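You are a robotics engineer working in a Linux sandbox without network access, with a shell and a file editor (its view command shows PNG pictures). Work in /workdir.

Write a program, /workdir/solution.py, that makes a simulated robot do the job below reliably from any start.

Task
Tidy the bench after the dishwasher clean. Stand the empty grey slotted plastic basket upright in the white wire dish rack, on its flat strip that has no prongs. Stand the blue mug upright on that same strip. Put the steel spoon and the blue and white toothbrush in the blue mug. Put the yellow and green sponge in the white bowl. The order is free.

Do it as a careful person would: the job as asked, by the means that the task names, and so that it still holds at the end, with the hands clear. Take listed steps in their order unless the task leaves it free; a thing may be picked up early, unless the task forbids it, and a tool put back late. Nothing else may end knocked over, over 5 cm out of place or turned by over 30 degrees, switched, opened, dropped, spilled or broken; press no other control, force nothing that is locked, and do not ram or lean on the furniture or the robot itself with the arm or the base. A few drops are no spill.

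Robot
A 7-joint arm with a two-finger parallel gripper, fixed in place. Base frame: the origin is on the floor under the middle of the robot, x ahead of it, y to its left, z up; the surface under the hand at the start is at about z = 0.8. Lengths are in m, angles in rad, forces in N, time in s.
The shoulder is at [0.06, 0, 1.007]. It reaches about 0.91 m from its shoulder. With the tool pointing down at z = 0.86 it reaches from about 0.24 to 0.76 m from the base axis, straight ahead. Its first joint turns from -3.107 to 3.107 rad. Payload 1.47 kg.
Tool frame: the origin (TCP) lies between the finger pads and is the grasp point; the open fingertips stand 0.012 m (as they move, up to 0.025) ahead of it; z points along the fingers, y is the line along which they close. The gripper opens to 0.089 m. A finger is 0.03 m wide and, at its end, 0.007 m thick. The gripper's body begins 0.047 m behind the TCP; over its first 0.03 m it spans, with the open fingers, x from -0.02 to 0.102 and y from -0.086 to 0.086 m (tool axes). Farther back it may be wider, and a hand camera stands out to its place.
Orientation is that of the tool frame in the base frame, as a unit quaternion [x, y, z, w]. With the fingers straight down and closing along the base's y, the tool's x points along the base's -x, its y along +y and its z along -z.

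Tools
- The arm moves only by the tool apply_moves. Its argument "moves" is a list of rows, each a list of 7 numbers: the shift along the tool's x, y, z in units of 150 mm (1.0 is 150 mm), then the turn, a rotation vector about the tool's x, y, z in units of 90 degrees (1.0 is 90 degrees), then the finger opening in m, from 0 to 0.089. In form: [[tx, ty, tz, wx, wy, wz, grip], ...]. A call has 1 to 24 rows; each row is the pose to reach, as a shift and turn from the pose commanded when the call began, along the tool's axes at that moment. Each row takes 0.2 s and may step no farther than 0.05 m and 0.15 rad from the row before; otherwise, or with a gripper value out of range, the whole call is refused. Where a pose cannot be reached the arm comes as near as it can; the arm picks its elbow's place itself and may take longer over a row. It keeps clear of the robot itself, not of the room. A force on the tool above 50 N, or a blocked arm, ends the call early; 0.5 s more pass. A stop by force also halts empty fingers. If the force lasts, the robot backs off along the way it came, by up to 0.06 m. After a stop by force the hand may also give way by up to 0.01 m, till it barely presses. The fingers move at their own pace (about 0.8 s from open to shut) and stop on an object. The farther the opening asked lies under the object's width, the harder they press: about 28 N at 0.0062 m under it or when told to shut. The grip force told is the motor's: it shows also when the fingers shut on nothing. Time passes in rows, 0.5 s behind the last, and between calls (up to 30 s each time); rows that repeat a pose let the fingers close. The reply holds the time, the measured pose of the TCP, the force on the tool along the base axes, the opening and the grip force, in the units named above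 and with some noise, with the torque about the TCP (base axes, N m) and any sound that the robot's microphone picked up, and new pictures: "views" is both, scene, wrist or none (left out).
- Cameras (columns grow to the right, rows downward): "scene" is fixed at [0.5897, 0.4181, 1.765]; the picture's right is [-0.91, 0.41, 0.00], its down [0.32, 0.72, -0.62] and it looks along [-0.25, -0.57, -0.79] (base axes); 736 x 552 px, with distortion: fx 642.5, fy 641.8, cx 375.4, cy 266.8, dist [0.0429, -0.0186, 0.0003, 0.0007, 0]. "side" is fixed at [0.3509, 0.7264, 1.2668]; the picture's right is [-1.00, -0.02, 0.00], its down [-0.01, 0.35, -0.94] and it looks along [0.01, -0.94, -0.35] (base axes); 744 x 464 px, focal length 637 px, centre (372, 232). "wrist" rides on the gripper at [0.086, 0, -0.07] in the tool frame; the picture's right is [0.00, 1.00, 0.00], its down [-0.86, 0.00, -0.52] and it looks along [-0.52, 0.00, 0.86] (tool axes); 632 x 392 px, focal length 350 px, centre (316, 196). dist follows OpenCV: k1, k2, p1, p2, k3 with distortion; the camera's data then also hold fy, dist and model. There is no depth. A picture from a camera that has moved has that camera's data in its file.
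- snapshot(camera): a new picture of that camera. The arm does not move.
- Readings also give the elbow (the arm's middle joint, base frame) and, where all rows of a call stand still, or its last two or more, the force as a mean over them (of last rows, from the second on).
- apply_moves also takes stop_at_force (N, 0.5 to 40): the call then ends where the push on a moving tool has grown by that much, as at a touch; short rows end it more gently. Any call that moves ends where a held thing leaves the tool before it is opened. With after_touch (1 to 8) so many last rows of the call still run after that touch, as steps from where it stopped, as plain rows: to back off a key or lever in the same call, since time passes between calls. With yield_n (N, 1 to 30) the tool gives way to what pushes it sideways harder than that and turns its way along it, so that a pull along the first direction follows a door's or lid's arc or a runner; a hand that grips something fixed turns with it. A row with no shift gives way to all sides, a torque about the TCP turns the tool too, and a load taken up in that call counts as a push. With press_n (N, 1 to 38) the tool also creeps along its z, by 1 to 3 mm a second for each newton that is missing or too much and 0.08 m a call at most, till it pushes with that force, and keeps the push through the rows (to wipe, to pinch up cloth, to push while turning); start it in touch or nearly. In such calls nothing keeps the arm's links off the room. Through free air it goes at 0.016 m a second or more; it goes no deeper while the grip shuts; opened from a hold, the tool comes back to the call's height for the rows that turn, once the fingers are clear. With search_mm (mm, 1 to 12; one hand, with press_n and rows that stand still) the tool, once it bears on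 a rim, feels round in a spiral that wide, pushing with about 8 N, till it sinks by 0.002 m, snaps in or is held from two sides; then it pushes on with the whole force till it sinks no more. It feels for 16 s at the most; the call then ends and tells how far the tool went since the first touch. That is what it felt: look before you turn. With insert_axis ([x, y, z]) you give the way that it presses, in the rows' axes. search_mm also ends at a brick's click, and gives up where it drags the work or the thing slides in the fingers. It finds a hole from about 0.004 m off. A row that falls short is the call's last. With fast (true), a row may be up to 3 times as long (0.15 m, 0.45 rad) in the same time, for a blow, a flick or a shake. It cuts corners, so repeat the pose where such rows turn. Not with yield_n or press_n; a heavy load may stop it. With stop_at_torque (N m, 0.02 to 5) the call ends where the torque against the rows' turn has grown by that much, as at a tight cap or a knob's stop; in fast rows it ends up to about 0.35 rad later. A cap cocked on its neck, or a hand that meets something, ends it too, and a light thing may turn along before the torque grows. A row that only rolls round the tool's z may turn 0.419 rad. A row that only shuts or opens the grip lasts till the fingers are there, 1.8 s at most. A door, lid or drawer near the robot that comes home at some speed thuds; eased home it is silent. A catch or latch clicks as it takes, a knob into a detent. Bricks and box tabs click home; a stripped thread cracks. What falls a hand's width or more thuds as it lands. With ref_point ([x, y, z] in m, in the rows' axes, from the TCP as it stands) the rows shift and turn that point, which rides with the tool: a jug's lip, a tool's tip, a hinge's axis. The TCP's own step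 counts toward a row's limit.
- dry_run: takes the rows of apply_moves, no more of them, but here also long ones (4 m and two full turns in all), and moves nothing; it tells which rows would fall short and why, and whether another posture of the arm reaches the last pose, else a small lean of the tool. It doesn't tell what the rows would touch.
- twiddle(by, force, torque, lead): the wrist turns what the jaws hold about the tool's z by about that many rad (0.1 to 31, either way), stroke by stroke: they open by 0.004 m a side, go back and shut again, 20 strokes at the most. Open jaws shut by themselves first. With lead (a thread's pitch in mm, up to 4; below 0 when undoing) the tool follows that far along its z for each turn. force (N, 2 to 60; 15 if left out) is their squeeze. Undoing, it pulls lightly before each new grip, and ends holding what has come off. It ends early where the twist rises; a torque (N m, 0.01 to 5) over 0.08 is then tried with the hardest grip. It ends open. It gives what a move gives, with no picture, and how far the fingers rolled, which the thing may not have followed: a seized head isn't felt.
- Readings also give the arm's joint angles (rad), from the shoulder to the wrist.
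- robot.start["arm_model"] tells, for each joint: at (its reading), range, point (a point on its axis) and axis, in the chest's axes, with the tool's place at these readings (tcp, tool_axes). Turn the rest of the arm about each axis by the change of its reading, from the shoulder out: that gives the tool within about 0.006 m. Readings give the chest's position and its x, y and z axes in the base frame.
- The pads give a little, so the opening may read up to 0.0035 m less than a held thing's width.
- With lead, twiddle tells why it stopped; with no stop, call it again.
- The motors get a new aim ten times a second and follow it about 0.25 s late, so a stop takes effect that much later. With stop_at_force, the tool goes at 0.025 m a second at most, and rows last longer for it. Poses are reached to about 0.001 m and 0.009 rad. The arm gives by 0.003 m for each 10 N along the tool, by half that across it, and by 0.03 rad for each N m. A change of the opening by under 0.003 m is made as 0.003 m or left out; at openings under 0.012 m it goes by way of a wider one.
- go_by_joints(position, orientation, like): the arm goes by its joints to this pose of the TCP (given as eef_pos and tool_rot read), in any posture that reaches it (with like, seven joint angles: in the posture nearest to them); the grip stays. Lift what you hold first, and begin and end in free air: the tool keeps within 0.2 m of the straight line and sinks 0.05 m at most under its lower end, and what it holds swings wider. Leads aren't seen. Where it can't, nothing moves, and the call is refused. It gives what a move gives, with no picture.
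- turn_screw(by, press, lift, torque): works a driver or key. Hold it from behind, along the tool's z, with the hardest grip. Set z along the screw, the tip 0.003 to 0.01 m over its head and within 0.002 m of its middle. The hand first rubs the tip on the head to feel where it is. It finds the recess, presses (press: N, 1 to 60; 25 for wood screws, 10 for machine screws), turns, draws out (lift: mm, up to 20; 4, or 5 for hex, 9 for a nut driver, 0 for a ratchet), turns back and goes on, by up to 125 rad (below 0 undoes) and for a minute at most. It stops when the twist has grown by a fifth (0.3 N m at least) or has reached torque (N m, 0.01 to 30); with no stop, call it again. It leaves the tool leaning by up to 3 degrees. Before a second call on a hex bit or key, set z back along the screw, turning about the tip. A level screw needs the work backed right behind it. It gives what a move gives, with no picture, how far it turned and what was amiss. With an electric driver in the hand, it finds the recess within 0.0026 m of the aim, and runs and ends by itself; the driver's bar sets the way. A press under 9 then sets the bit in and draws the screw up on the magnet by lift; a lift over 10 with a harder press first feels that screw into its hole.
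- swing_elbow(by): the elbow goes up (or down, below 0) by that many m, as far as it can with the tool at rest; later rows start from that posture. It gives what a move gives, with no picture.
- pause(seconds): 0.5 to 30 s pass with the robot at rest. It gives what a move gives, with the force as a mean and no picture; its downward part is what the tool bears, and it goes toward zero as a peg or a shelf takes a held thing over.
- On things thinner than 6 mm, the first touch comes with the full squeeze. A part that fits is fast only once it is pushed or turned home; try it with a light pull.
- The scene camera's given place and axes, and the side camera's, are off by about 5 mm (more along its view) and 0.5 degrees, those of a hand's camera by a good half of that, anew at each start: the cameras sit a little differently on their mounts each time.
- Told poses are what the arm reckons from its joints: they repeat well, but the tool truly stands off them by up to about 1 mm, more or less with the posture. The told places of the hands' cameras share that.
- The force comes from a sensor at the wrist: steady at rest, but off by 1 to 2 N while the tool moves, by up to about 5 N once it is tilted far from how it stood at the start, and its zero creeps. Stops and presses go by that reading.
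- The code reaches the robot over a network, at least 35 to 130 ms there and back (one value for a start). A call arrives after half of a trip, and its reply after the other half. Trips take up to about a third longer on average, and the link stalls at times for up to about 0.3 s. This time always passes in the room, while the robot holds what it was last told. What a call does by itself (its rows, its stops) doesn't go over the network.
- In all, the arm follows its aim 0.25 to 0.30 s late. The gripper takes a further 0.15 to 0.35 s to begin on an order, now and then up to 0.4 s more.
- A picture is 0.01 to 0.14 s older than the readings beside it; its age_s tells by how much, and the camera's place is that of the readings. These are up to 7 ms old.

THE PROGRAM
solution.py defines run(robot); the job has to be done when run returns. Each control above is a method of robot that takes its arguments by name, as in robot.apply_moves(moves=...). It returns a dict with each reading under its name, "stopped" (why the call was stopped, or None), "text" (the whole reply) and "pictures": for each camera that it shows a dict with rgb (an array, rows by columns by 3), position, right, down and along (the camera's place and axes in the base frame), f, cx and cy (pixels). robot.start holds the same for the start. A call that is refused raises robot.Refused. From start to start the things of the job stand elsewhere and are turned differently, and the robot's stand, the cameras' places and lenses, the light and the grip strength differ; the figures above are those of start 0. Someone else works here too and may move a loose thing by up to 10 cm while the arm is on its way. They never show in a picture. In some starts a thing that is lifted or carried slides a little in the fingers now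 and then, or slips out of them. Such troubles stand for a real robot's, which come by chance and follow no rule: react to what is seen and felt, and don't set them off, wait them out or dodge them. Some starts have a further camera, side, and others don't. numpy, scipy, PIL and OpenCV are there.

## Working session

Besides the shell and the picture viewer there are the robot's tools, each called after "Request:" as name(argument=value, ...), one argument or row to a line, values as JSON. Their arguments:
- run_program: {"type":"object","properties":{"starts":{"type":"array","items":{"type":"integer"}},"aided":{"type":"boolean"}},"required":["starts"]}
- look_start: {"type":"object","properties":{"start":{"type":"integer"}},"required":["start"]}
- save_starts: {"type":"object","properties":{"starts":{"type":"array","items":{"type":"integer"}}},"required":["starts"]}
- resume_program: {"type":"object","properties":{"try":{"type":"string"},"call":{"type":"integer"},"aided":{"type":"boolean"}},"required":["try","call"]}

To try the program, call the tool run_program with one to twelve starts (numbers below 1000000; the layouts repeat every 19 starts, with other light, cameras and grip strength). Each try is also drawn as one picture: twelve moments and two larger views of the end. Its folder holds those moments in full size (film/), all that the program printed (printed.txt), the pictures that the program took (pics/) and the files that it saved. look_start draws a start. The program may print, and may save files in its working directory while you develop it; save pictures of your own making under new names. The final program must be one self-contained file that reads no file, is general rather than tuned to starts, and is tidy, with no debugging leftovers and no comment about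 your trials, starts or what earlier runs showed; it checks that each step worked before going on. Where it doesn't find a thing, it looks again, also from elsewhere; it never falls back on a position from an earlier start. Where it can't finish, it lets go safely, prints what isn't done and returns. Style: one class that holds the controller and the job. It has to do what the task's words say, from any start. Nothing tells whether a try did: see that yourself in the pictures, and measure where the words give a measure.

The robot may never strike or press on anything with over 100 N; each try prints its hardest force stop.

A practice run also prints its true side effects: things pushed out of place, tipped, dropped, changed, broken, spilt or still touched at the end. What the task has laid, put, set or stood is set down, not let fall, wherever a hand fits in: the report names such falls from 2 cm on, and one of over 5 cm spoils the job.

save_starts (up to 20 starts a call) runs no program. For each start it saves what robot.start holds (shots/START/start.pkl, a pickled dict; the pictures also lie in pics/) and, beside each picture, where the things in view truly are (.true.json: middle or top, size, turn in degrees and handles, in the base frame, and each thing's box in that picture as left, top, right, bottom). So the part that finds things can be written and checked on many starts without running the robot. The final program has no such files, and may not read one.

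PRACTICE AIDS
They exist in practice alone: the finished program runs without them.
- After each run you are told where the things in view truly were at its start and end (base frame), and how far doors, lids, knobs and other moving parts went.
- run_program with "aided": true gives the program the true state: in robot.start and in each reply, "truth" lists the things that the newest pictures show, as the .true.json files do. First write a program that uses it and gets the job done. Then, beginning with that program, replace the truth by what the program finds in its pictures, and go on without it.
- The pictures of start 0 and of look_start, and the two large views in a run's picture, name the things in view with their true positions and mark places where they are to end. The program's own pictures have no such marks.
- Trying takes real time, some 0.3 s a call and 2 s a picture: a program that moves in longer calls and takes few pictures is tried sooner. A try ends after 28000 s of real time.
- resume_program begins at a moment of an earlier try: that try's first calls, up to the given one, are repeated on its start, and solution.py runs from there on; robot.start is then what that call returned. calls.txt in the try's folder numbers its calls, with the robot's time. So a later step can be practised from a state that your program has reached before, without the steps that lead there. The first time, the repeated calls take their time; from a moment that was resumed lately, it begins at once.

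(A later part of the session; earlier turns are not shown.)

View /workdir/tmp/a.jpg

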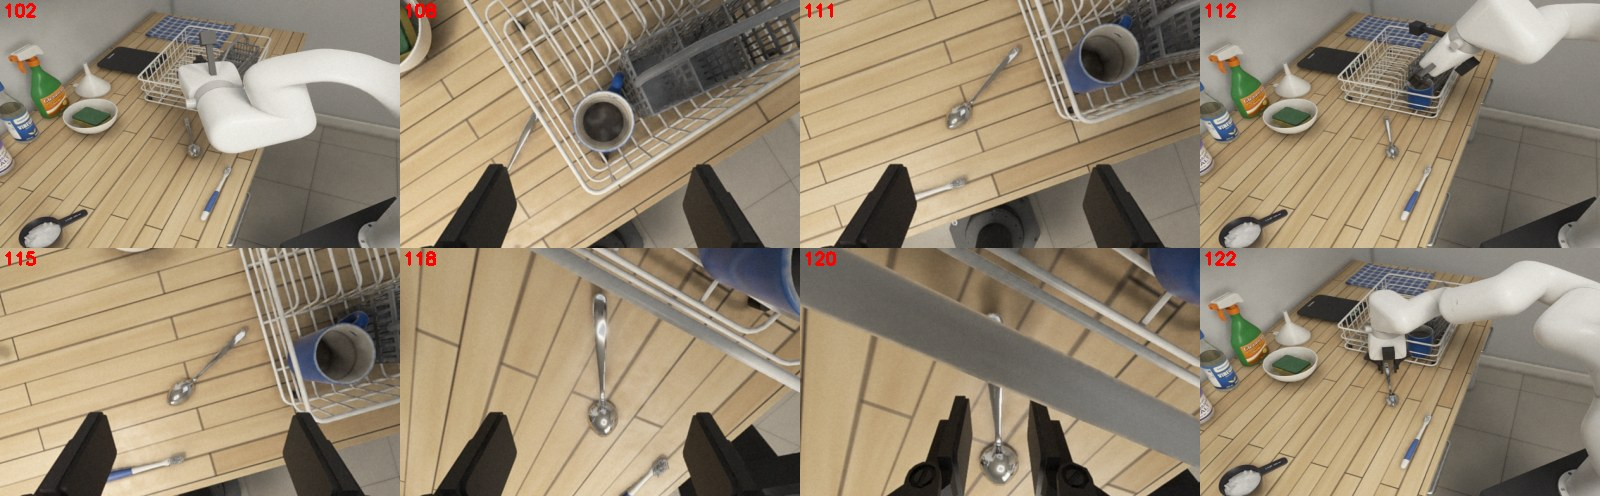

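```bash
cd /workdir && wc -l src/*.py && cat src/a_geometry.py
```

```text
  203 src/a_geometry.py
  208 src/b_vision.py
  536 src/c_job.py
   59 src/z_aided.py
 1006 total
import contextlib
import itertools

import cv2
import numpy as np
from scipy.spatial.distance import cdist
from scipy.spatial.transform import Rotation

# A pose is [x, y, z, yaw, pitch, roll]: with all angles zero the fingers point down and the
# camera side of the hand points along x; pitch swings the fingers toward the camera side.
# A spot is [x, y, z, yaw]: where a thing's foot stands and how the thing is turned.

BENCH = 0.8                 # height of the bench top
SHOULDER = np.array([0.06, 0.0, 1.007])
WIDE = 0.089                # full opening of the fingers
TIP = 0.025                 # nearly shut fingertips stand this far ahead of the TCP
CLEAR = 1.08                # an empty hand at this height passes over all things of the job
MAX_TWIST = np.radians(176)  # the hand's yaw against the direction of the arm
WORKSPACE = np.array([0.45, 0.0, BENCH])
UPRIGHT = np.radians(80)    # the hand's pitch while it carries a utensil
ATTEMPTS = 5                # tries for each step before the next one is taken up

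RACK_FLOOR = 0.024          # heights over a thing's foot, and other sizes
RACK_RIM = 0.122
STRIP = 0.083               # the flat strip's middle line, from the middle of the rack
CROSS_WIRES = np.r_[np.linspace(-0.174, 0.094, 10), 0.144, 0.174]
HOOPS = np.linspace(-0.168, 0.102, 10)
HOOP_HEIGHT = 0.097
BASKET_RIM = 0.106
BASKET_HANDLE = 0.175
MUG_RADIUS = 0.039
MUG_HEIGHT = 0.095
MUG_FLOOR = 0.007
BOWL_RADIUS = 0.075
BOWL_HEIGHT = 0.068
BOWL_FLOOR = 0.025          # where the sponge comes to rest
SPONGE_HEIGHT = 0.032
HALF_UTENSIL = 0.095
UTENSILS = {"spoon": 0.135, "toothbrush": 0.128}    # how far from its lower end each is held


def wrap(angle):
    return (angle + np.pi) % (2 * np.pi) - np.pi


def heading(yaw):
    return np.array([np.cos(yaw), np.sin(yaw), 0.0])


def axes(pose):
    """The tool's axes at a pose, as the columns of a matrix."""
    return Rotation.from_euler("ZYX", [pose[3], -pose[4], pose[5] + np.pi]).as_matrix()


def pose_from(position, rotation):
    yaw, pitch, roll = rotation.as_euler("ZYX")
    return np.array([*position, yaw, -pitch, wrap(roll - np.pi)])


def shifted(pose, by):
    return pose + np.r_[by, 0, 0, 0]


def backed(pose, by):
    """The pose drawn back along the fingers."""
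    return shifted(pose, -by * axes(pose)[:, 2])


def holding_at(point, length, yaw, pitch):
    """The pose that brings a utensil's lower end, so far from the fingertips, to a point."""
    pose = np.r_[point, yaw, pitch, 0]
    return shifted(pose, axes(pose) @ [length, 0, 0.005 - TIP])


def at_height(pose, z):
    return np.r_[pose[:2], z, pose[3:]]


def azimuth(point):
    return np.arctan2(point[1] - SHOULDER[1], point[0] - SHOULDER[0])


def radius(point):
    return apart(point, SHOULDER)


def to_polar(pose):
    turn = azimuth(pose)
    return np.array([turn, radius(pose), pose[2], wrap(pose[3] - turn), pose[4], pose[5]])


def from_polar(polar):
    x, y, _ = SHOULDER + polar[1] * heading(polar[0])
    return np.array([x, y, polar[2], polar[3] + polar[0], polar[4], polar[5]])


def between(start, goal, step, turn):
    """Poses from start to goal that swing round the shoulder and never wind the wrist up."""
    a, b = to_polar(start), to_polar(goal)
    swing, outward, upward, twist, pitch, roll = b - a
    length = np.linalg.norm([swing * max(a[1], b[1]), outward, upward])
    angle = np.linalg.norm([swing + twist, pitch, roll])
    count = int(max(length / step, angle / turn)) + 1
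    return [from_polar(a + (b - a) * k / count) for k in range(1, count + 1)]


def stretch(pose):
    """How far the wrist is from the shoulder at a pose; the straight arm spans 0.649 m."""
    fingers = axes(pose)[:, 2]
    flange = pose[:3] - 0.247 * fingers - SHOULDER
    along = flange @ fingers
    return np.hypot(along, np.linalg.norm(flange - along * fingers) - 0.076)


def eased(pose):
    """The pose made easy to reach: moved out if too near the robot, leaned out if too far.

    The lean also keeps the wrist from rising over the back of the bench, where shelves hang.
    """
    polar = to_polar(pose)
    polar[1] = max(polar[1], np.interp(pose[2], [0.83, 0.87, 0.95, 1.1], [0.22, 0.26, 0.29, 0.33]))
    sideways = heading(polar[0] - np.pi / 2)
    for lean in np.radians(np.arange(0, 46, 2.5)):
        turned = Rotation.from_rotvec(lean * sideways) * Rotation.from_matrix(axes(pose))
        result = pose_from(from_polar(polar)[:3], turned)
        wrist = result[:3] - 0.247 * axes(result)[:, 2]
        if stretch(result) < 0.622 and (radius(wrist) < 0.56 or wrist[2] < 1.26):
            break
    return result


def placed(points, spot):
    """Points of a thing's own frame, in the base frame."""
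    c, s = np.cos(spot[3]), np.sin(spot[3])
    return np.asarray(points) @ np.array([[c, s, 0], [-s, c, 0], [0, 0, 1]]) + spot[:3]


def relative(point, spot):
    """A base-frame point in a thing's own frame."""
    return placed(point[:3] - spot[:3], [0, 0, 0, -spot[3]])


def apart(a, b):
    """The level distance between two points, spots or poses."""
    return np.linalg.norm(a[:2] - b[:2])


def line(*corners, step=0.008):
    """Points along the straight pieces that join the corners."""
    corners = np.array(corners, float)
    return np.vstack([np.linspace(a, b, int(np.linalg.norm(b - a) / step) + 2)
                      for a, b in zip(corners, corners[1:])])


def rectangle(x, y, z, step=0.008):
    return line((x, y, z), (-x, y, z), (-x, -y, z), (x, -y, z), (x, y, z), step=step)


def ring(r, z, count=36):
    angles = np.arange(count) * 2 * np.pi / count
    return np.column_stack([r * np.cos(angles), r * np.sin(angles), np.full(count, z)])


# The outlines that the hand has to keep clear of, each in its thing's own frame.
OUTLINES = {
    "rack": np.vstack([rectangle(0.207, 0.157, z) for z in (0.02, 0.07, RACK_RIM)]
                      + [line((x, 0, HOOP_HEIGHT), (x, 0.095, HOOP_HEIGHT)) for x in HOOPS]),
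    "basket": np.vstack([rectangle(0.098, 0.045, z) for z in (0.01, 0.04, 0.08, BASKET_RIM)]
                        + [line((-0.103, 0, 0.12), (-0.103, 0, 0.135), (-0.05, 0, 0.18),
                                (0.05, 0, 0.18), (0.103, 0, 0.135), (0.103, 0, 0.12))]),
    "mug": np.vstack([ring(MUG_RADIUS, z) for z in (0.01, 0.035, 0.065, MUG_HEIGHT)]
                     + [line((0.045, 0, 0.085), (0.075, 0, 0.075), (0.075, 0, 0.03))]),
    "bowl": np.vstack([ring(BOWL_RADIUS, BOWL_HEIGHT, 60), ring(0.06, 0.035)]),
    "sponge": np.vstack([rectangle(0.045, 0.03, z) for z in (0.01, SPONGE_HEIGHT)]),
    "spoon": line((-HALF_UTENSIL, 0, 0.008), (HALF_UTENSIL, 0, 0.008)),
    "toothbrush": line((-HALF_UTENSIL, 0, 0.008), (HALF_UTENSIL, 0, 0.008)),
    "leaning": line((0.075, -0.03, 0.165), (0.035, 0, MUG_HEIGHT), (0.075, 0.03, 0.165)),
}


def clearance(pose, opening, points):
    """The gap between the hand and the nearest of the points; below 0 if one lies inside it."""
    half = opening / 2
    boxes = np.array([
        [[-0.015, half, -0.02], [0.015, half + 0.011, TIP - 1.6 * opening ** 2]],  # finger
        [[-0.016, half, -0.047], [0.016, half + 0.035, -0.015]],                   # knuckle
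        [[-0.02, -0.1, -0.08], [0.025, half + 0.042, -0.047]],                     # palm
        [[-0.063, -0.1, -0.16], [0.045, 0.06, -0.08]],                             # body
        [[-0.05, -0.1, -0.3], [0.05, 0.05, -0.16]],                                # wrist
        [[0.045, -0.1, -0.11], [0.105, 0.022, -0.052]],                            # camera
    ])
    local = (points - pose[:3]) @ axes(pose)
    local[:, 1] = np.abs(local[:, 1])
    outside = np.maximum(boxes[:, :1] - local, local - boxes[:, 1:])
    gaps = np.linalg.norm(np.maximum(outside, 0), axis=2) + np.minimum(outside.max(axis=2), 0)
    return gaps.min()


def crowding(pose, opening, points, margin=0.025):
    """A cost that grows as the hand comes nearer to the points than the margin."""
    return 4 * (max(margin - clearance(pose, opening, points), 0) / margin) ** 2
```

```bash
cd /workdir && cat src/b_vision.py
```

```text
# ---- Finding things: a picture becomes maps of colour classes, and each thing is a template of
# ---- points in space that should (weight over 0) or should not (under 0) show a class.

COOL, PALE, GREY, BLUE, FOAM, LIGHT, SEEN = range(7)
DOUBT = 0.3                 # what every class counts at a point that no view shows


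def ramp(values, low, high):
    return np.clip((values - low) / (high - low), 0, 1)


def project(picture, points):
    """The pixel positions of base-frame points; those behind the camera land far outside."""
    camera = np.array([picture["right"], picture["down"], picture["along"]])
    local = (points - picture["position"]) @ camera.T
    flat = np.clip(local[..., :2] / np.maximum(local[..., 2:], 1e-4), -1.3, 1.3)
    if "dist" in picture:
        square = (flat ** 2).sum(axis=-1, keepdims=True)
        flat = flat * (1 + picture["dist"][0] * square + picture["dist"][1] * square ** 2)
    focal = [picture["f"], picture.get("fy", picture["f"])]
    return (flat * focal + [picture["cx"] - 0.5, picture["cy"] - 0.5]).astype(np.float32)


def classify(picture):
    """The picture with its class maps, judged against the colour of the bench's wood."""
    logs = np.log(cv2.GaussianBlur(picture["rgb"].astype(np.float32), (0, 0), 0.7) + 4)
    red, green, blue = logs.transpose(2, 0, 1)
    warmth, greenness, light = red - blue, green - (red + blue) / 2, logs.mean(axis=2)
    wood = (warmth > 0.22) & (warmth < 0.7) & (abs(greenness - 0.03) < 0.1) & (light > 4.2)
    for values, usual in ((warmth, 0.36), (greenness, 0.03), (light, 4.9)):
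        values -= np.median(values[wood]) if wood.mean() > 0.03 else usual
    cool = ramp(-warmth, 0.08, 0.25)
    bluish = ramp(-warmth, 0.45, 0.75)
    foam = ramp(greenness, 0.07, 0.18) * ramp(warmth, -1.0, -0.8) * ramp(green - red, -0.45, -0.3)
    plain = cool * (1 - bluish) * (1 - foam)
    maps = np.dstack([cool, plain * ramp(light, -0.9, 0.1),
                      plain * ramp(light, -1.7, -1.3) * ramp(-light, -0.2, 0.1),
                      bluish * ramp(-greenness, -0.25, -0.15), foam, light, np.ones_like(cool)])
    return dict(picture, maps=maps.astype(np.float32))


def masked(view, *hidden):
    """The view without what lies behind the outline of each set of points."""
    maps = view["maps"].copy()
    for points in hidden:
        seen = np.ones(maps.shape[:2], np.uint8)
        cv2.fillConvexPoly(seen, cv2.convexHull(project(view, points).astype(np.int32)), 0)
        maps[seen == 0] = 0
    return dict(view, maps=maps)


def sample(views, points, blur=0.0):
    """The class maps at a 2-D array of points, averaged over the views that show each point."""
    total = 0
    for view in views:
        maps = view["maps"]
        if blur:
            distance = np.linalg.norm(np.median(points, axis=(0, 1)) - view["position"])
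            maps = cv2.GaussianBlur(maps, (0, 0), blur * view["f"] / distance)
        total = total + cv2.remap(maps, project(view, points), None, cv2.INTER_LINEAR)
    seen = total[..., SEEN:]
    return (total + DOUBT * np.maximum(1 - seen, 0)) / np.maximum(seen, 1)


def template(*parts):
    """Joins parts (class, weight, points) into arrays; a part's points share its weight."""
    return (np.concatenate([np.full(len(points), kind) for kind, _, points in parts]),
            np.concatenate([np.full(len(points), weight / len(points)) for _, weight, points in parts]),
            np.vstack([points for _, _, points in parts]))


def beside(points, by):
    return np.vstack([points + by, points - by])


def ridge(kind, weight, points, across):
    """The parts for a thin line of a class that has none of that class to either side."""
    return (kind, weight, points), (kind, -weight, beside(points, np.array(across)))


def rack_template():
    step = 0.025
    floor = np.vstack([line((x, -0.14, 0.023), (x, 0.14, 0.023), step=step) for x in CROSS_WIRES])
    hoops = np.vstack([line((x, 0.02, HOOP_HEIGHT), (x, 0.075, HOOP_HEIGHT), step=step) for x in HOOPS])
    frames = [(0.205, 0.156, 0.121), (0.203, 0.153, 0.075), (0.2, 0.15, 0.022)]
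    rails = np.vstack([line((-0.18, side * y, z), (0.18, side * y, z), step=step)
                       for _, y, z in frames for side in (1, -1)]
                      + [line((-0.18, y, 0.019), (0.18, y, 0.019), step=step) for y in (0.099, -0.003, -0.087)])
    ends = np.vstack([line((side * x, -0.13, z), (side * x, 0.13, z), step=step)
                      for x, _, z in frames for side in (1, -1)])
    return template(*ridge(PALE, 0.4, floor, (0.008, 0, 0)), *ridge(PALE, 0.25, hoops, (0.008, 0, 0)),
                    *ridge(PALE, 0.6, rails, (0, 0.008, 0)), *ridge(PALE, 0.45, ends, (0.008, 0, 0)))


def basket_template():
    handle = line((-0.1, 0, 0.13), (-0.05, 0, BASKET_HANDLE), (0.05, 0, BASKET_HANDLE), (0.1, 0, 0.13))
    walls = np.vstack([line((x, y, BASKET_RIM), (x, 2.5 * y, BASKET_RIM), step=0.005)
                       for x in (-0.097, -0.033, 0.033, 0.097) for y in (-0.015, 0.015)])
    return template((GREY, 0.35, rectangle(0.07, 0.02, 0.0, 0.012)),
                    (COOL, 0.35, rectangle(0.095, 0.041, BASKET_RIM)),
                    (COOL, -0.35, rectangle(0.106, 0.052, BASKET_RIM)),
                    (COOL, -0.2, rectangle(0.115, 0.065, 0.0, 0.012)),
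                    (GREY, 0.15, handle), *ridge(PALE, 0.35, handle, (0, 0.011, 0)),
                    *ridge(PALE, 0.35, walls, (0.007, 0, 0)))


def mug_template():
    handle = line((0.048, 0, 0.076), (0.062, 0, 0.074), (0.071, 0, 0.06), (0.07, 0, 0.045), step=0.005)
    return template((BLUE, 0.6, ring(MUG_RADIUS, MUG_HEIGHT - 0.001)), (BLUE, -0.6, ring(0.031, MUG_HEIGHT)),
                    (COOL, 0.3, ring(0.034, MUG_HEIGHT)), (PALE, 0.2, ring(0.034, MUG_HEIGHT)),
                    (COOL, -0.3, ring(0.047, MUG_HEIGHT)), (PALE, -0.2, ring(0.047, MUG_HEIGHT)),
                    *ridge(BLUE, 0.4, handle, (0, 0.014, 0)))


def spoon_template():
    handle = line((-0.088, 0, 0.003), (0.025, 0, 0.012), step=0.005)
    scoop = ring(1, 0, 24) * [0.026, 0.014, 0] + [0.062, 0, 0.01]
    around = ring(1, 0, 24) * [0.038, 0.026, 0] + [0.062, 0, 0.01]
    return template(*ridge(COOL, 0.55, handle, (0, 0.011, 0)), (BLUE, -1, np.vstack([handle, scoop])),
                    (COOL, 0.45, scoop), (COOL, -0.4, around),
                    (COOL, -0.05, line((-0.107, 0, 0.003), (-0.099, 0, 0.003))))


def toothbrush_template():
    grip = line((0.004, 0, 0.008), (0.066, 0, 0.008), step=0.004)
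    neck = line((-0.088, 0, 0.008), (-0.008, 0, 0.008), step=0.005)
    tail = line((0.076, 0, 0.008), (0.086, 0, 0.008), step=0.004)
    return template(*ridge(BLUE, 0.55, grip, (0, 0.012, 0)), *ridge(PALE, 0.45, neck, (0, 0.01, 0)),
                    (BLUE, -0.4, neck), (BLUE, -0.1, tail), (PALE, 0.05, tail))


TEMPLATES = {
    "rack": rack_template(),
    "basket": basket_template(),
    "mug": mug_template(),
    "spoon": spoon_template(),
    "toothbrush": toothbrush_template(),
    "bowl": template((PALE, 0.7, ring(0.07, BOWL_HEIGHT)), (PALE, 0.3, ring(0.06, BOWL_HEIGHT)),
                     (PALE, -0.7, ring(0.081, BOWL_HEIGHT)), (PALE, -0.3, ring(0.095, BOWL_HEIGHT))),
    "sponge": template((FOAM, 0.7, rectangle(0.04, 0.026, 0.02)), (FOAM, 0.3, rectangle(0.025, 0.012, 0.02)),
                       (FOAM, -0.6, rectangle(0.052, 0.037, 0.02)), (FOAM, -0.5, rectangle(0.065, 0.05, 0.02))),
}


SURE = {"rack": 0.55, "basket": 0.66, "mug": 0.6, "spoon": 0.66, "toothbrush": 0.72, "bowl": 0.52, "sponge": 0.5}
SYMMETRY = {"basket": 2, "sponge": 2, "bowl": 360}


def match(name, views, spots):
    """How well the views show the thing at each of the spots: near 1 is best, 0 is not at all."""
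    kinds, weights, points = TEMPLATES[name]
    shown = sample(views, np.array([placed(points, spot) for spot in spots]))
    return shown[:, np.arange(len(kinds)), kinds] @ weights


def turn_between(name, a, b):
    """The smallest turn that makes a thing at spot a look as it does at spot b."""
    fold = SYMMETRY.get(name, 1)
    return wrap(fold * (b[3] - a[3])) / fold


def refine(name, views, spot):
    """The best match near a spot, as (score, spot)."""
    reach = np.abs(TEMPLATES[name][2][:, :2]).max()
    moves = np.array(list(itertools.product((0, -1, 1), (0, -1, 1), (0,), (0, -1 / reach, 1 / reach))))
    for size in (0.004, 0.004, 0.003, 0.002, 0.002, 0.001, 0.001, 0.0005):
        spots = spot + size * moves
        scores = match(name, views, spots)
        spot = spots[scores.argmax()]
    return scores.max(), spot


def search(name, views, centre, span, cell=0.004):
    """The best matches within span of the centre and at its height, as (score, spot), best first."""
    kinds, weights, points = TEMPLATES[name]
    reach = np.linalg.norm(points[:, :2], axis=1).max()
    inner, rim = int(span / cell), int(reach / cell) + 1
    ticks = cell * np.arange(-inner - rim, inner + rim + 1)
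    grid = np.dstack([*np.meshgrid(ticks, ticks, indexing="ij"), np.zeros((len(ticks),) * 2)]) + centre[:3]
    levels = np.round(points[:, 2], 2)
    planes = {z: sample(views, grid + [0, 0, z], blur=cell / 2).transpose(2, 0, 1).copy() for z in set(levels)}
    size = 2 * inner + 1
    found = []
    for yaw in np.arange(0, 2 * np.pi / SYMMETRY.get(name, 1), 2 * cell / reach):
        offsets = np.round(placed(points, [0, 0, 0, yaw])[:, :2] / cell).astype(int) + rim
        scores = np.zeros((size, size), np.float32)
        for (i, j), z, kind, weight in zip(offsets, levels, kinds, weights):
            cv2.scaleAdd(planes[z][kind, i:i + size, j:j + size], weight, scores, scores)
        for _ in range(2):
            _, score, _, (j, i) = cv2.minMaxLoc(scores)
            found.append((score, np.r_[grid[i + rim, j + rim], yaw]))
            cv2.circle(scores, (j, i), 5, -1, -1)
    distinct = []
    for _, spot in sorted(found, key=lambda entry: -entry[0]):
        if all(apart(spot, other) > span / 8 or abs(turn_between(name, spot, other)) > 0.4 for other in distinct):
            distinct.append(spot)
    return sorted((refine(name, views, spot) for spot in distinct[:6]), key=lambda entry: -entry[0])


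def finger_outlines(pose, opening):
    """The corners of each finger, for masking it out of the hand camera's picture."""
    half = opening / 2
    corners = [(x, y, z) for x in (-0.017, 0.017) for y, z in (
        (half - 0.002, TIP + 0.002 - 1.6 * opening ** 2), (half + 0.011, TIP + 0.002 - 1.6 * opening ** 2),
        (half - 0.002, -0.045), (half + 0.026, -0.045))]
    return [(np.array(corners) * [1, side, 1]) @ axes(pose).T + pose[:3] for side in (1, -1)]
```

```bash
cd /workdir && sed -n 1,420p src/c_job.py
```

```text
class BenchTidier:
    """The arm's controller and the job."""

    def __init__(self, robot):
        self.robot = robot
        self.state = robot.start
        self.opening = WIDE
        self.holding = None     # the name of the thing in the fingers
        self.trail = []         # the poses passed since it was gripped
        self.known = {}         # the spot where each thing was last seen or put
        self.overview = classify(robot.start["pictures"]["scene"])
        self.view = None        # the hand camera's latest picture
        self.slots = None       # where the basket and the mug go along the strip
        self.leans = {}         # the way each utensil leans in the mug

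    # ---- The arm's kinematics

    def forward(self, joints):
        """The tool's place and axes, and each joint's point and axis, at these joint angles."""
        model = self.robot.start["arm_model"]
        points, spins = np.array(model["point"]), np.array(model["axis"])
        turns = Rotation.from_rotvec(spins * (joints - model["at"])[:, None]).as_matrix()
        turn, shift = np.eye(3), np.array(self.robot.start["chest position"])
        for i, point in enumerate(points.copy()):
            points[i], spins[i] = turn @ point + shift, turn @ spins[i]
            shift = shift + turn @ (point - turns[i] @ point)
            turn = turn @ turns[i]
        return turn @ model["tcp"] + shift, turn @ np.transpose(model["tool_axes"]), points, spins

    def follow(self, joints, pose, free=np.ones(7)):
        """The joint angles that reach a nearby pose with the least motion, or None."""
        goal = axes(pose)
        for _ in range(8):
            place, turn, points, spins = self.forward(joints)
            error = np.r_[pose[:3] - place, Rotation.from_matrix(goal @ turn.T).as_rotvec()]
            if np.linalg.norm(error) < 0.002:
                return joints
            jacobian = np.vstack([np.cross(spins, place - points).T, spins.T]) * free
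            damped = jacobian @ jacobian.T + 1e-4 * np.eye(6)
            joints = joints + jacobian.T @ np.linalg.solve(damped, error)
        return None

    def posture(self, pose):
        """The joint angles with the elbow straight up at a pose, or None."""
        polar = to_polar(pose)
        joints = np.array([polar[0], 0, 0, 1.6, 0, 1.55, -polar[3]])
        place, turn = self.forward(joints)[:2]
        for step in between(pose_from(place, Rotation.from_matrix(turn)), pose, 0.1, 0.3):
            joints = self.follow(joints, step, free=np.array([1, 1, 0, 1, 1, 1, 1]))
            if joints is None:
                return None
        return joints

    def reachable(self, route):
        """Whether the arm can follow a route with its wrist bent and its elbow in front."""
        if any(stretch(pose) > 0.636 or abs(to_polar(pose)[3]) > MAX_TWIST for pose in route):
            return False
        joints = self.posture(route[0])
        for start, goal in zip(route, route[1:]):
            for pose in between(start, goal, 0.06, 0.2):
                joints = None if joints is None else self.follow(joints, pose)
                if joints is None or not (joints[1] > -0.75 and joints[3] < 3.13
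                                          and 0.3 < joints[5] < 2.6 and abs(joints[6]) < 3.11):
                    return False
        return True

    def feasible(self, plans):
        """The routes of the (cost, route) plans that the arm can follow, cheapest first."""
        return (route for _, route in sorted(plans, key=lambda plan: plan[0]) if self.reachable(route))

    def best(self, plans):
        for route in self.feasible(plans):
            return route
        raise RuntimeError("no way within the arm's reach")

    # ---- Moving

    def here(self):
        return pose_from(self.state["eef_pos"], Rotation.from_quat(self.state["tool_rot"]))

    def send(self, poses, **options):
        """One call of apply_moves through the poses; returns why it stopped, if it did."""
        start = self.here()
        turn = axes(start)
        rows = [[*((pose[:3] - start[:3]) @ turn / 0.15),
                 *(Rotation.from_matrix(turn.T @ axes(pose)).as_rotvec() / (np.pi / 2)),
                 self.opening] for pose in poses]
        self.state = self.robot.apply_moves(moves=np.array(rows).tolist(), **options)
        reached = np.argmin([np.linalg.norm(pose[:3] - self.here()[:3]) for pose in poses])
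        self.trail += poses[:reached + 1]
        if self.holding and not self.gripped():
            name, self.holding = self.holding, None
            raise RuntimeError(f"the {name} slipped from the fingers")
        return self.state["stopped"]

    def move(self, *goals, step=0.03):
        """Goes through free air, by way of each of the goals."""
        turn = min(0.14, 5 * step)
        poses, start = [], self.here()
        for goal in goals:
            poses += between(start, goal, step, turn)
            start = goal
        for first in range(0, len(poses), 24):
            rows = poses[first:first + 24]
            stopped = self.send(rows)
            if stopped or np.linalg.norm(self.here()[:3] - rows[-1][:3]) > 0.012:
                raise RuntimeError(f"the arm stopped short ({stopped})")

    def feel(self, goal, step=0.005, force=5):
        """Goes slowly toward the goal; returns whether something was touched on the way."""
        while True:
            poses = between(self.here(), goal, step, 0.03)
            if self.send(poses[:24], stop_at_force=force):
                return True
            if len(poses) <= 24:
                return False

    def fingers(self, opening):
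        self.opening = opening
        self.send([self.here()] * 3)

    def gripped(self):
        return self.state["gripper_width"] > 0.0015 and self.state["grip_force"] > 2

    def grip(self, name, opening, widths):
        self.fingers(opening)
        if not (self.gripped() and widths[0] < self.state["gripper_width"] < widths[1]):
            raise RuntimeError(f"the fingers missed the {name}")
        self.holding, self.trail = name, [self.here()]

    def release(self, opening):
        self.holding = None
        self.fingers(opening)

    def straighten(self):
        """Brings the elbow back up where it has drifted aside."""
        pose = self.here()
        joints = self.posture(pose)
        if joints is not None and np.abs(joints - self.state["joint angles"]).max() > 0.3:
            self.by_joints(pose, joints)

    def by_joints(self, pose, joints):
        self.state = self.robot.go_by_joints(
            position=pose[:3].tolist(), like=joints.tolist(),
            orientation=Rotation.from_matrix(axes(pose)).as_quat().tolist())

    def travel(self, goal):
        """Takes the empty hand to a pose, over everything on the bench."""
        start = self.here()
        route = [eased(at_height(pose, max(pose[2], CLEAR))) for pose in (start, goal)]
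        middle = (to_polar(route[0]) + to_polar(route[1])) / 2
        if abs(to_polar(start)[3] - to_polar(goal)[3]) > 1 or abs(start[4] - goal[4]) > 0.6:
            route.insert(1, eased(from_polar(np.r_[middle[0], np.clip(middle[1], 0.36, 0.55), middle[2:4], 0, 0])))
        self.move(*route, step=0.04)
        self.straighten()
        self.move(goal)

    # ---- Looking

    def look(self, camera="wrist"):
        """A new picture with its class maps."""
        view = classify(self.robot.snapshot(camera=camera)["pictures"][camera])
        if camera == "wrist":
            view = self.view = masked(view, *finger_outlines(self.here(), self.state["gripper_width"]))
        return view

    def support(self, point):
        """The height that a thing's foot has at a place: in the rack, in the bowl or on the bench."""
        if "rack" in self.known and all(np.abs(relative(point, self.known["rack"])[:2]) < [0.19, 0.14]):
            return BENCH + RACK_FLOOR
        if "bowl" in self.known and apart(point, self.known["bowl"]) < 0.05:
            return BENCH + BOWL_FLOOR
        return BENCH

    def matches(self, name, view, centre, span):
        """The matches for a thing in a view, as (score, spot), best first."""
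        if name in UTENSILS and "rack" in self.known:
            view = masked(view, placed(OUTLINES["rack"], self.known["rack"]))
        height = (lambda point: BENCH) if name in ("rack", "bowl") else self.support
        level = height(centre) if span < 0.2 else BENCH
        found = search(name, [view], np.r_[centre[:2], level], span, cell=0.004 if span < 0.5 else 0.005)
        found = [refine(name, [view], np.r_[spot[:2], height(spot), spot[3]]) for _, spot in found]
        return sorted(found, key=lambda entry: -entry[0])

    def see(self, name, near, lenience=1.0):
        """Looks for a thing near a place with the hand's camera; returns its spot or None."""
        score, spot = self.matches(name, self.look(), near, 0.13)[0]
        return spot if score * lenience > SURE[name] else None

    def view_of(self, spot, height=1.1):
        """A pose from which the hand's camera looks down on a spot."""
        far = radius(spot)
        distance = np.clip(far - 0.04, 0.33, 0.66)
        pitch = np.radians(31) + np.arctan2(far - distance - 0.04, height + 0.1 - spot[2])
        pitch = min(pitch, np.interp(distance, [0.33, 0.45], np.radians([8, 45])))
        return from_polar([azimuth(spot), distance, height, 0, pitch, 0])

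    def guesses(self, name):
        """Places worth a close look: the last spot, then what other viewpoints suggest."""
        if name in self.known:
            yield self.known[name]
        for camera in ("scene", "side"):
            if camera in self.robot.start["pictures"]:
                score, spot = self.matches(name, self.look(camera), WORKSPACE, 0.7)[0]
                if score > 0.9 * SURE[name] and radius(spot) < 0.9:
                    yield spot
        for distance, turn in itertools.product((0.55, 0.3), np.radians([-20, 15, -55, 50])):
            centre = np.r_[(SHOULDER + distance * heading(turn))[:2], BENCH]
            self.travel(self.view_of(centre, height=1.16))
            score, spot = self.matches(name, self.look(), centre, 0.3)[0]
            if score > 0.9 * SURE[name]:
                yield spot

    def find(self, name):
        """Finds a thing and leaves the hand's camera looking down on it."""
        for spot in self.guesses(name):
            for _ in range(3):
                self.travel(self.view_of(spot))
                guess, spot = spot, self.see(name, spot)
                if spot is None:
                    break
                if apart(spot, guess) < 0.04:
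                    self.known[name] = spot
                    return spot
        self.known.pop(name, None)
        raise LookupError(f"the {name} is nowhere to be seen")

    def survey(self):
        """Notes what the fixed camera shows clearly, as first guesses and as things to avoid."""
        for name in ("rack", "bowl", "basket", "mug", "sponge", "toothbrush"):
            score, spot = self.matches(name, self.overview, WORKSPACE, 0.7)[0]
            if score > SURE[name]:
                self.known[name] = spot

    # ---- Picking and placing

    def obstacles(self, *but):
        """Points on the outlines of all things of the job but these."""
        points = [placed(OUTLINES[name], spot) for name, spot in self.known.items() if name not in but]
        if "mug" in self.known and "mug" not in but:
            points += [placed(OUTLINES["leaning"], [*self.known["mug"][:3], yaw]) for yaw in self.leans.values()]
        return np.vstack(points)

    def approach(self, name, plan, opening):
        """Brings the fingers just over a thing, planning anew whenever it is seen elsewhere."""
        for _ in range(5):
            spot = self.known[name]
            route = plan(spot)
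            self.opening = WIDE
            self.travel(route[0])
            seen = self.see(name, spot, lenience=1.15)
            if seen is not None and apart(seen, spot) < 0.012 and abs(turn_between(name, spot, seen)) < 0.2:
                seen[3] = spot[3] + (name != "mug") * turn_between(name, spot, seen)
                grasp = np.r_[placed(relative(route[1], spot), seen), route[1][3] + seen[3] - spot[3], route[1][4:]]
                self.opening = opening
                if self.feel(backed(grasp, 0.05)):
                    raise RuntimeError(f"the hand met something above the {name}")
                close = self.see(name, seen, lenience=1.7)
                if close is not None and apart(close, seen) < 0.015:
                    return [grasp, *route[2:]]
                seen = None
            if seen is None:
                self.opening = WIDE
                self.find(name)
            else:
                self.known[name] = seen
        raise RuntimeError(f"the {name} does not stay where it was seen")

    def check_unmoved(self, name):
        """Stops the step if the thing that the hand is heading for shows clearly at another place."""
        seen = self.see(name, self.known[name], lenience=0.85)
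        if seen is not None and apart(seen, self.known[name]) > 0.02:
            self.known[name] = seen
            raise RuntimeError(f"the {name} has been moved")

    def set_down(self, pose, opening, beyond=0.012):
        """Lowers the held thing until it stands, expected at this pose, and lets it go."""
        if not self.feel(shifted(pose, [0, 0, 0.008])):
            self.feel(shifted(pose, [0, 0, -beyond]), step=0.002)
        self.release(opening)

    def withdraw(self, up, back):
        """Draws the fingers off a thing that they have let go, and opens them."""
        pose = self.here()
        self.move(eased(shifted(backed(pose, back), [0, 0, up])), step=0.015)
        self.fingers(WIDE)

    def recover(self):
        """Takes a held thing back the way it came, sets it down, and brings the hand clear."""
        if self.holding:
            origin, *way = self.trail
            with contextlib.suppress(RuntimeError, self.robot.Refused):
                self.move(*[pose for pose in way[::-1] if pose[2] > origin[2] + 0.028])
            if self.holding:
                with contextlib.suppress(RuntimeError, self.robot.Refused):
                    self.feel(at_height(self.here(), origin[2] - 0.003), step=0.003)
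        with contextlib.suppress(RuntimeError, self.robot.Refused):
            self.release(min(WIDE, self.state["gripper_width"] + 0.025))
            self.withdraw(0.06, 0.04)

    # ---- The job

    def choose_slots(self):
        """Shares the strip out: the mug at the end that is easier to reach, the basket beside it."""
        ends = [abs(radius(self.on_strip(along)) - 0.58) for along in (-0.14, 0.14)]
        self.slots = {"mug": -0.142, "basket": 0.04} if ends[0] < ends[1] else {"mug": 0.118, "basket": -0.062}

    def on_strip(self, along):
        return placed([along, -STRIP, RACK_FLOOR], self.known["rack"])

    def plan_basket(self, spot):
        along = self.slots["basket"]
        handle = [0, 0, BASKET_HANDLE - 0.003]
        others = self.obstacles("basket")
        high = BENCH + RACK_RIM + BASKET_HANDLE + 0.035
        plans = []
        for pitch, grasp_turn, set_turn in itertools.product(np.radians([0, 15, 25, 35, 45]), (0, np.pi), (0, np.pi)):
            grasp = np.r_[spot[:3] + handle, spot[3] + grasp_turn, pitch, 0]
            down = np.r_[self.on_strip(along) + handle, self.known["rack"][3] + set_turn, pitch, 0]
            over = at_height(np.r_[self.on_strip(-0.6 * along), down[3:]], high)
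            route = [eased(shifted(grasp, [0, 0, 0.12])), grasp, shifted(grasp, [0, 0, 0.03]),
                     eased(at_height(grasp, high)), eased(over), shifted(down, [0, 0, 0.04]), down]
            cost = pitch + 0.3 * abs(to_polar(grasp)[3] - to_polar(down)[3]) + 20 * max(stretch(down) - 0.61, 0)
            plans.append((cost + crowding(grasp, 0.06, others), route))
        return self.best(plans)

    def stand_basket(self):
        grasp, *carry, down = self.approach("basket", self.plan_basket, 0.06)
        if self.feel(grasp):
            raise RuntimeError("the fingers met something above the basket's handle")
        self.grip("basket", 0, (0.004, 0.02))
        self.move(*carry, step=0.025)
        self.set_down(down, 0.05)
        self.known["basket"] = np.r_[self.on_strip(self.slots["basket"]), down[3]]
        self.withdraw(0.03, 0.07)

    def plan_mug(self, spot):
        rack, along = self.known["rack"], self.slots["mug"]
        others = self.obstacles("mug")
        inward = 0 if along < 0 else np.pi
        high = BENCH + RACK_RIM + MUG_HEIGHT + 0.03
        plans = []
        for pitch, pinch, side, handle in itertools.product(
                np.radians([0, 12, 24]), np.radians(np.arange(45, 316, 15)), (1, -1), np.radians([-30, 0, 20, 40])):
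            goal = np.r_[self.on_strip(along), rack[3] + inward - np.sign(along) * handle]
            rim = (MUG_RADIUS - 0.004) * heading(pinch) + [0, 0, MUG_HEIGHT - 0.018]
            grasp, down = (np.r_[placed(rim, s), s[3] + pinch + side * np.pi / 2, pitch, 0] for s in (spot, goal))
            route = [eased(shifted(grasp, [0, 0, 0.12])), grasp, shifted(grasp, [0, 0, 0.03]),
                     eased(at_height(grasp, high)), eased(at_height(down, high)), shifted(down, [0, 0, 0.05]), down]
            twists = to_polar(grasp)[3], to_polar(down)[3]
            cost = (pitch + 0.2 * abs(twists[0] - twists[1]) + 0.1 * abs(twists[0]) + 0.5 * abs(handle - np.radians(30))
                    + 0.3 * abs(np.sin(pinch)) + 20 * max(stretch(down) - 0.61, 0))
            plans.append((cost + crowding(grasp, 0.04, others) + crowding(down, 0.03, others), route))
        return self.best(plans)

    def stand_mug(self):
        grasp, *carry, inside, down = self.approach("mug", self.plan_mug, 0.04)
        if self.feel(grasp):
            raise RuntimeError("the fingers met something above the mug's wall")
        self.grip("mug", 0, (0.002, 0.016))
        self.move(*carry, step=0.025)
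        if self.feel(inside):
            raise RuntimeError("the mug met something above the rack's floor")
        self.set_down(down, 0.03)
        self.known["mug"] = np.r_[self.on_strip(self.slots["mug"]), self.known["mug"][3] + down[3] - grasp[3]]
        self.withdraw(0.07, 0.0)

    def utensil_picks(self, name, spot):
        """Plans for pinching a lying utensil, leaning away from what stands beside it."""
        others = self.obstacles(*UTENSILS)
        for roll in np.radians([0, -5, 5, -10, 10, -15, 15, -20, 20]):
            polar = to_polar(np.r_[placed([HALF_UTENSIL - UTENSILS[name], 0, 0], spot), spot[3] + np.pi, 0, roll])
            polar[3] = np.clip(polar[3], 0.01 - MAX_TWIST, MAX_TWIST - 0.01)
            grasp = shifted(backed(from_polar(polar), TIP - 0.006), [0, 0, 0.006 + 0.02 * abs(roll)])
            route = [eased(backed(grasp, 0.12)), grasp, eased(backed(grasp, 0.02))]
            yield 6 * abs(roll) + crowding(grasp, 0.032, others, 0.015), route

    def utensil_insertions(self, name, pick):
        """Plans for lowering an upright utensil into the mug and leaning it on the rim."""
        mug = self.known["mug"]
        others = self.obstacles(*UTENSILS)
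        for twist, pitch in itertools.product(np.radians(np.arange(-100, 101, 10)), np.radians([72, 66])):
            yaw = azimuth(mug) + twist
            route = [holding_at(mug[:3] - back * heading(yaw) + [0, 0, z], UTENSILS[name], yaw, tilt)
                     for back, z, tilt in ((0.003, BASKET_HANDLE + 0.035, UPRIGHT), (0.003, MUG_HEIGHT + 0.04, UPRIGHT),
                                           (0.003, MUG_HEIGHT - 0.02, UPRIGHT), (0.02, MUG_FLOOR, pitch))]
            cost = abs(abs(twist) - np.radians(50)) + 0.2 * abs(twist - to_polar(pick[-1])[3]) - pitch
            yield cost + crowding(route[-1], 0.035, others, 0.02), route

    def utensil_raisings(self, name, pick, insertion):
        """Plans for raising a utensil upright low over bare bench, since a level one may drop."""
        length, lifted, above = UTENSILS[name], pick[-1], insertion[0]
        others = self.obstacles(*UTENSILS)
        shaft = line((-length, 0, TIP), (2 * HALF_UTENSIL - length, 0, TIP), step=0.03)
        twist = to_polar(above)[3]
        for swing, distance in itertools.product(np.radians(np.arange(-40, 41, 10)), (0.44, 0.5, 0.56)):
            upright = from_polar([azimuth(lifted) + swing, distance, BENCH + length + 0.07, twist, UPRIGHT, 0])
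            drop = np.r_[upright[:2], BENCH] + 0.04 * heading(upright[3])
            zone = np.vstack([ring(r, 0, 16) for r in (0.05, 0.1, 0.15)]) + drop
            risk = (4 * sample([self.overview], zone[None])[0, :, COOL].mean() + 2 * apart(lifted, upright)
                    + 15 * max(0.2 - np.linalg.norm(others[:, :2] - drop[:2], axis=1).min(), 0))
            for turned, tilted, rise in ((0.5, 0.5, 0), (0.75, 0.3, 0), (1, 0, 0), (0.1, 0, 0.1)):
                a, b = to_polar(lifted), to_polar(upright)
                middle = from_polar(a + (b - a) * [0.6, 0.6, 0.2 + 0.6 * tilted, turned, tilted, 1] + [0, 0, rise, 0, 0, 0])
                path = between(lifted, middle, 0.06, 0.4) + between(middle, upright, 0.06, 0.4)
                swept = np.vstack([shaft @ axes(pose).T + pose[:3] for pose in path])
                gap = min(cdist(swept, others).min(), *(clearance(pose, 0.01, others) for pose in path))
                yield (risk + 0.6 - tilted + 5 * rise + 200 * max(0.02 - gap, 0),
                       [*pick, middle, upright, at_height(upright, above[2]), *insertion])

    def plan_utensil(self, name, spot):
        pick = self.best(self.utensil_picks(name, spot))
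        for insertion in itertools.islice(self.feasible(self.utensil_insertions(name, pick)), 4):
            for route in self.feasible(self.utensil_raisings(name, pick, insertion)):
                return route
        raise RuntimeError(f"no way to take the {name} to the mug")

    def touch_bench(self, grasp):
        """Feels for the bench with the fingertips and stays just off it."""
        self.feel(shifted(grasp, [0, 0, -0.008]), step=0.0015, force=3)
```

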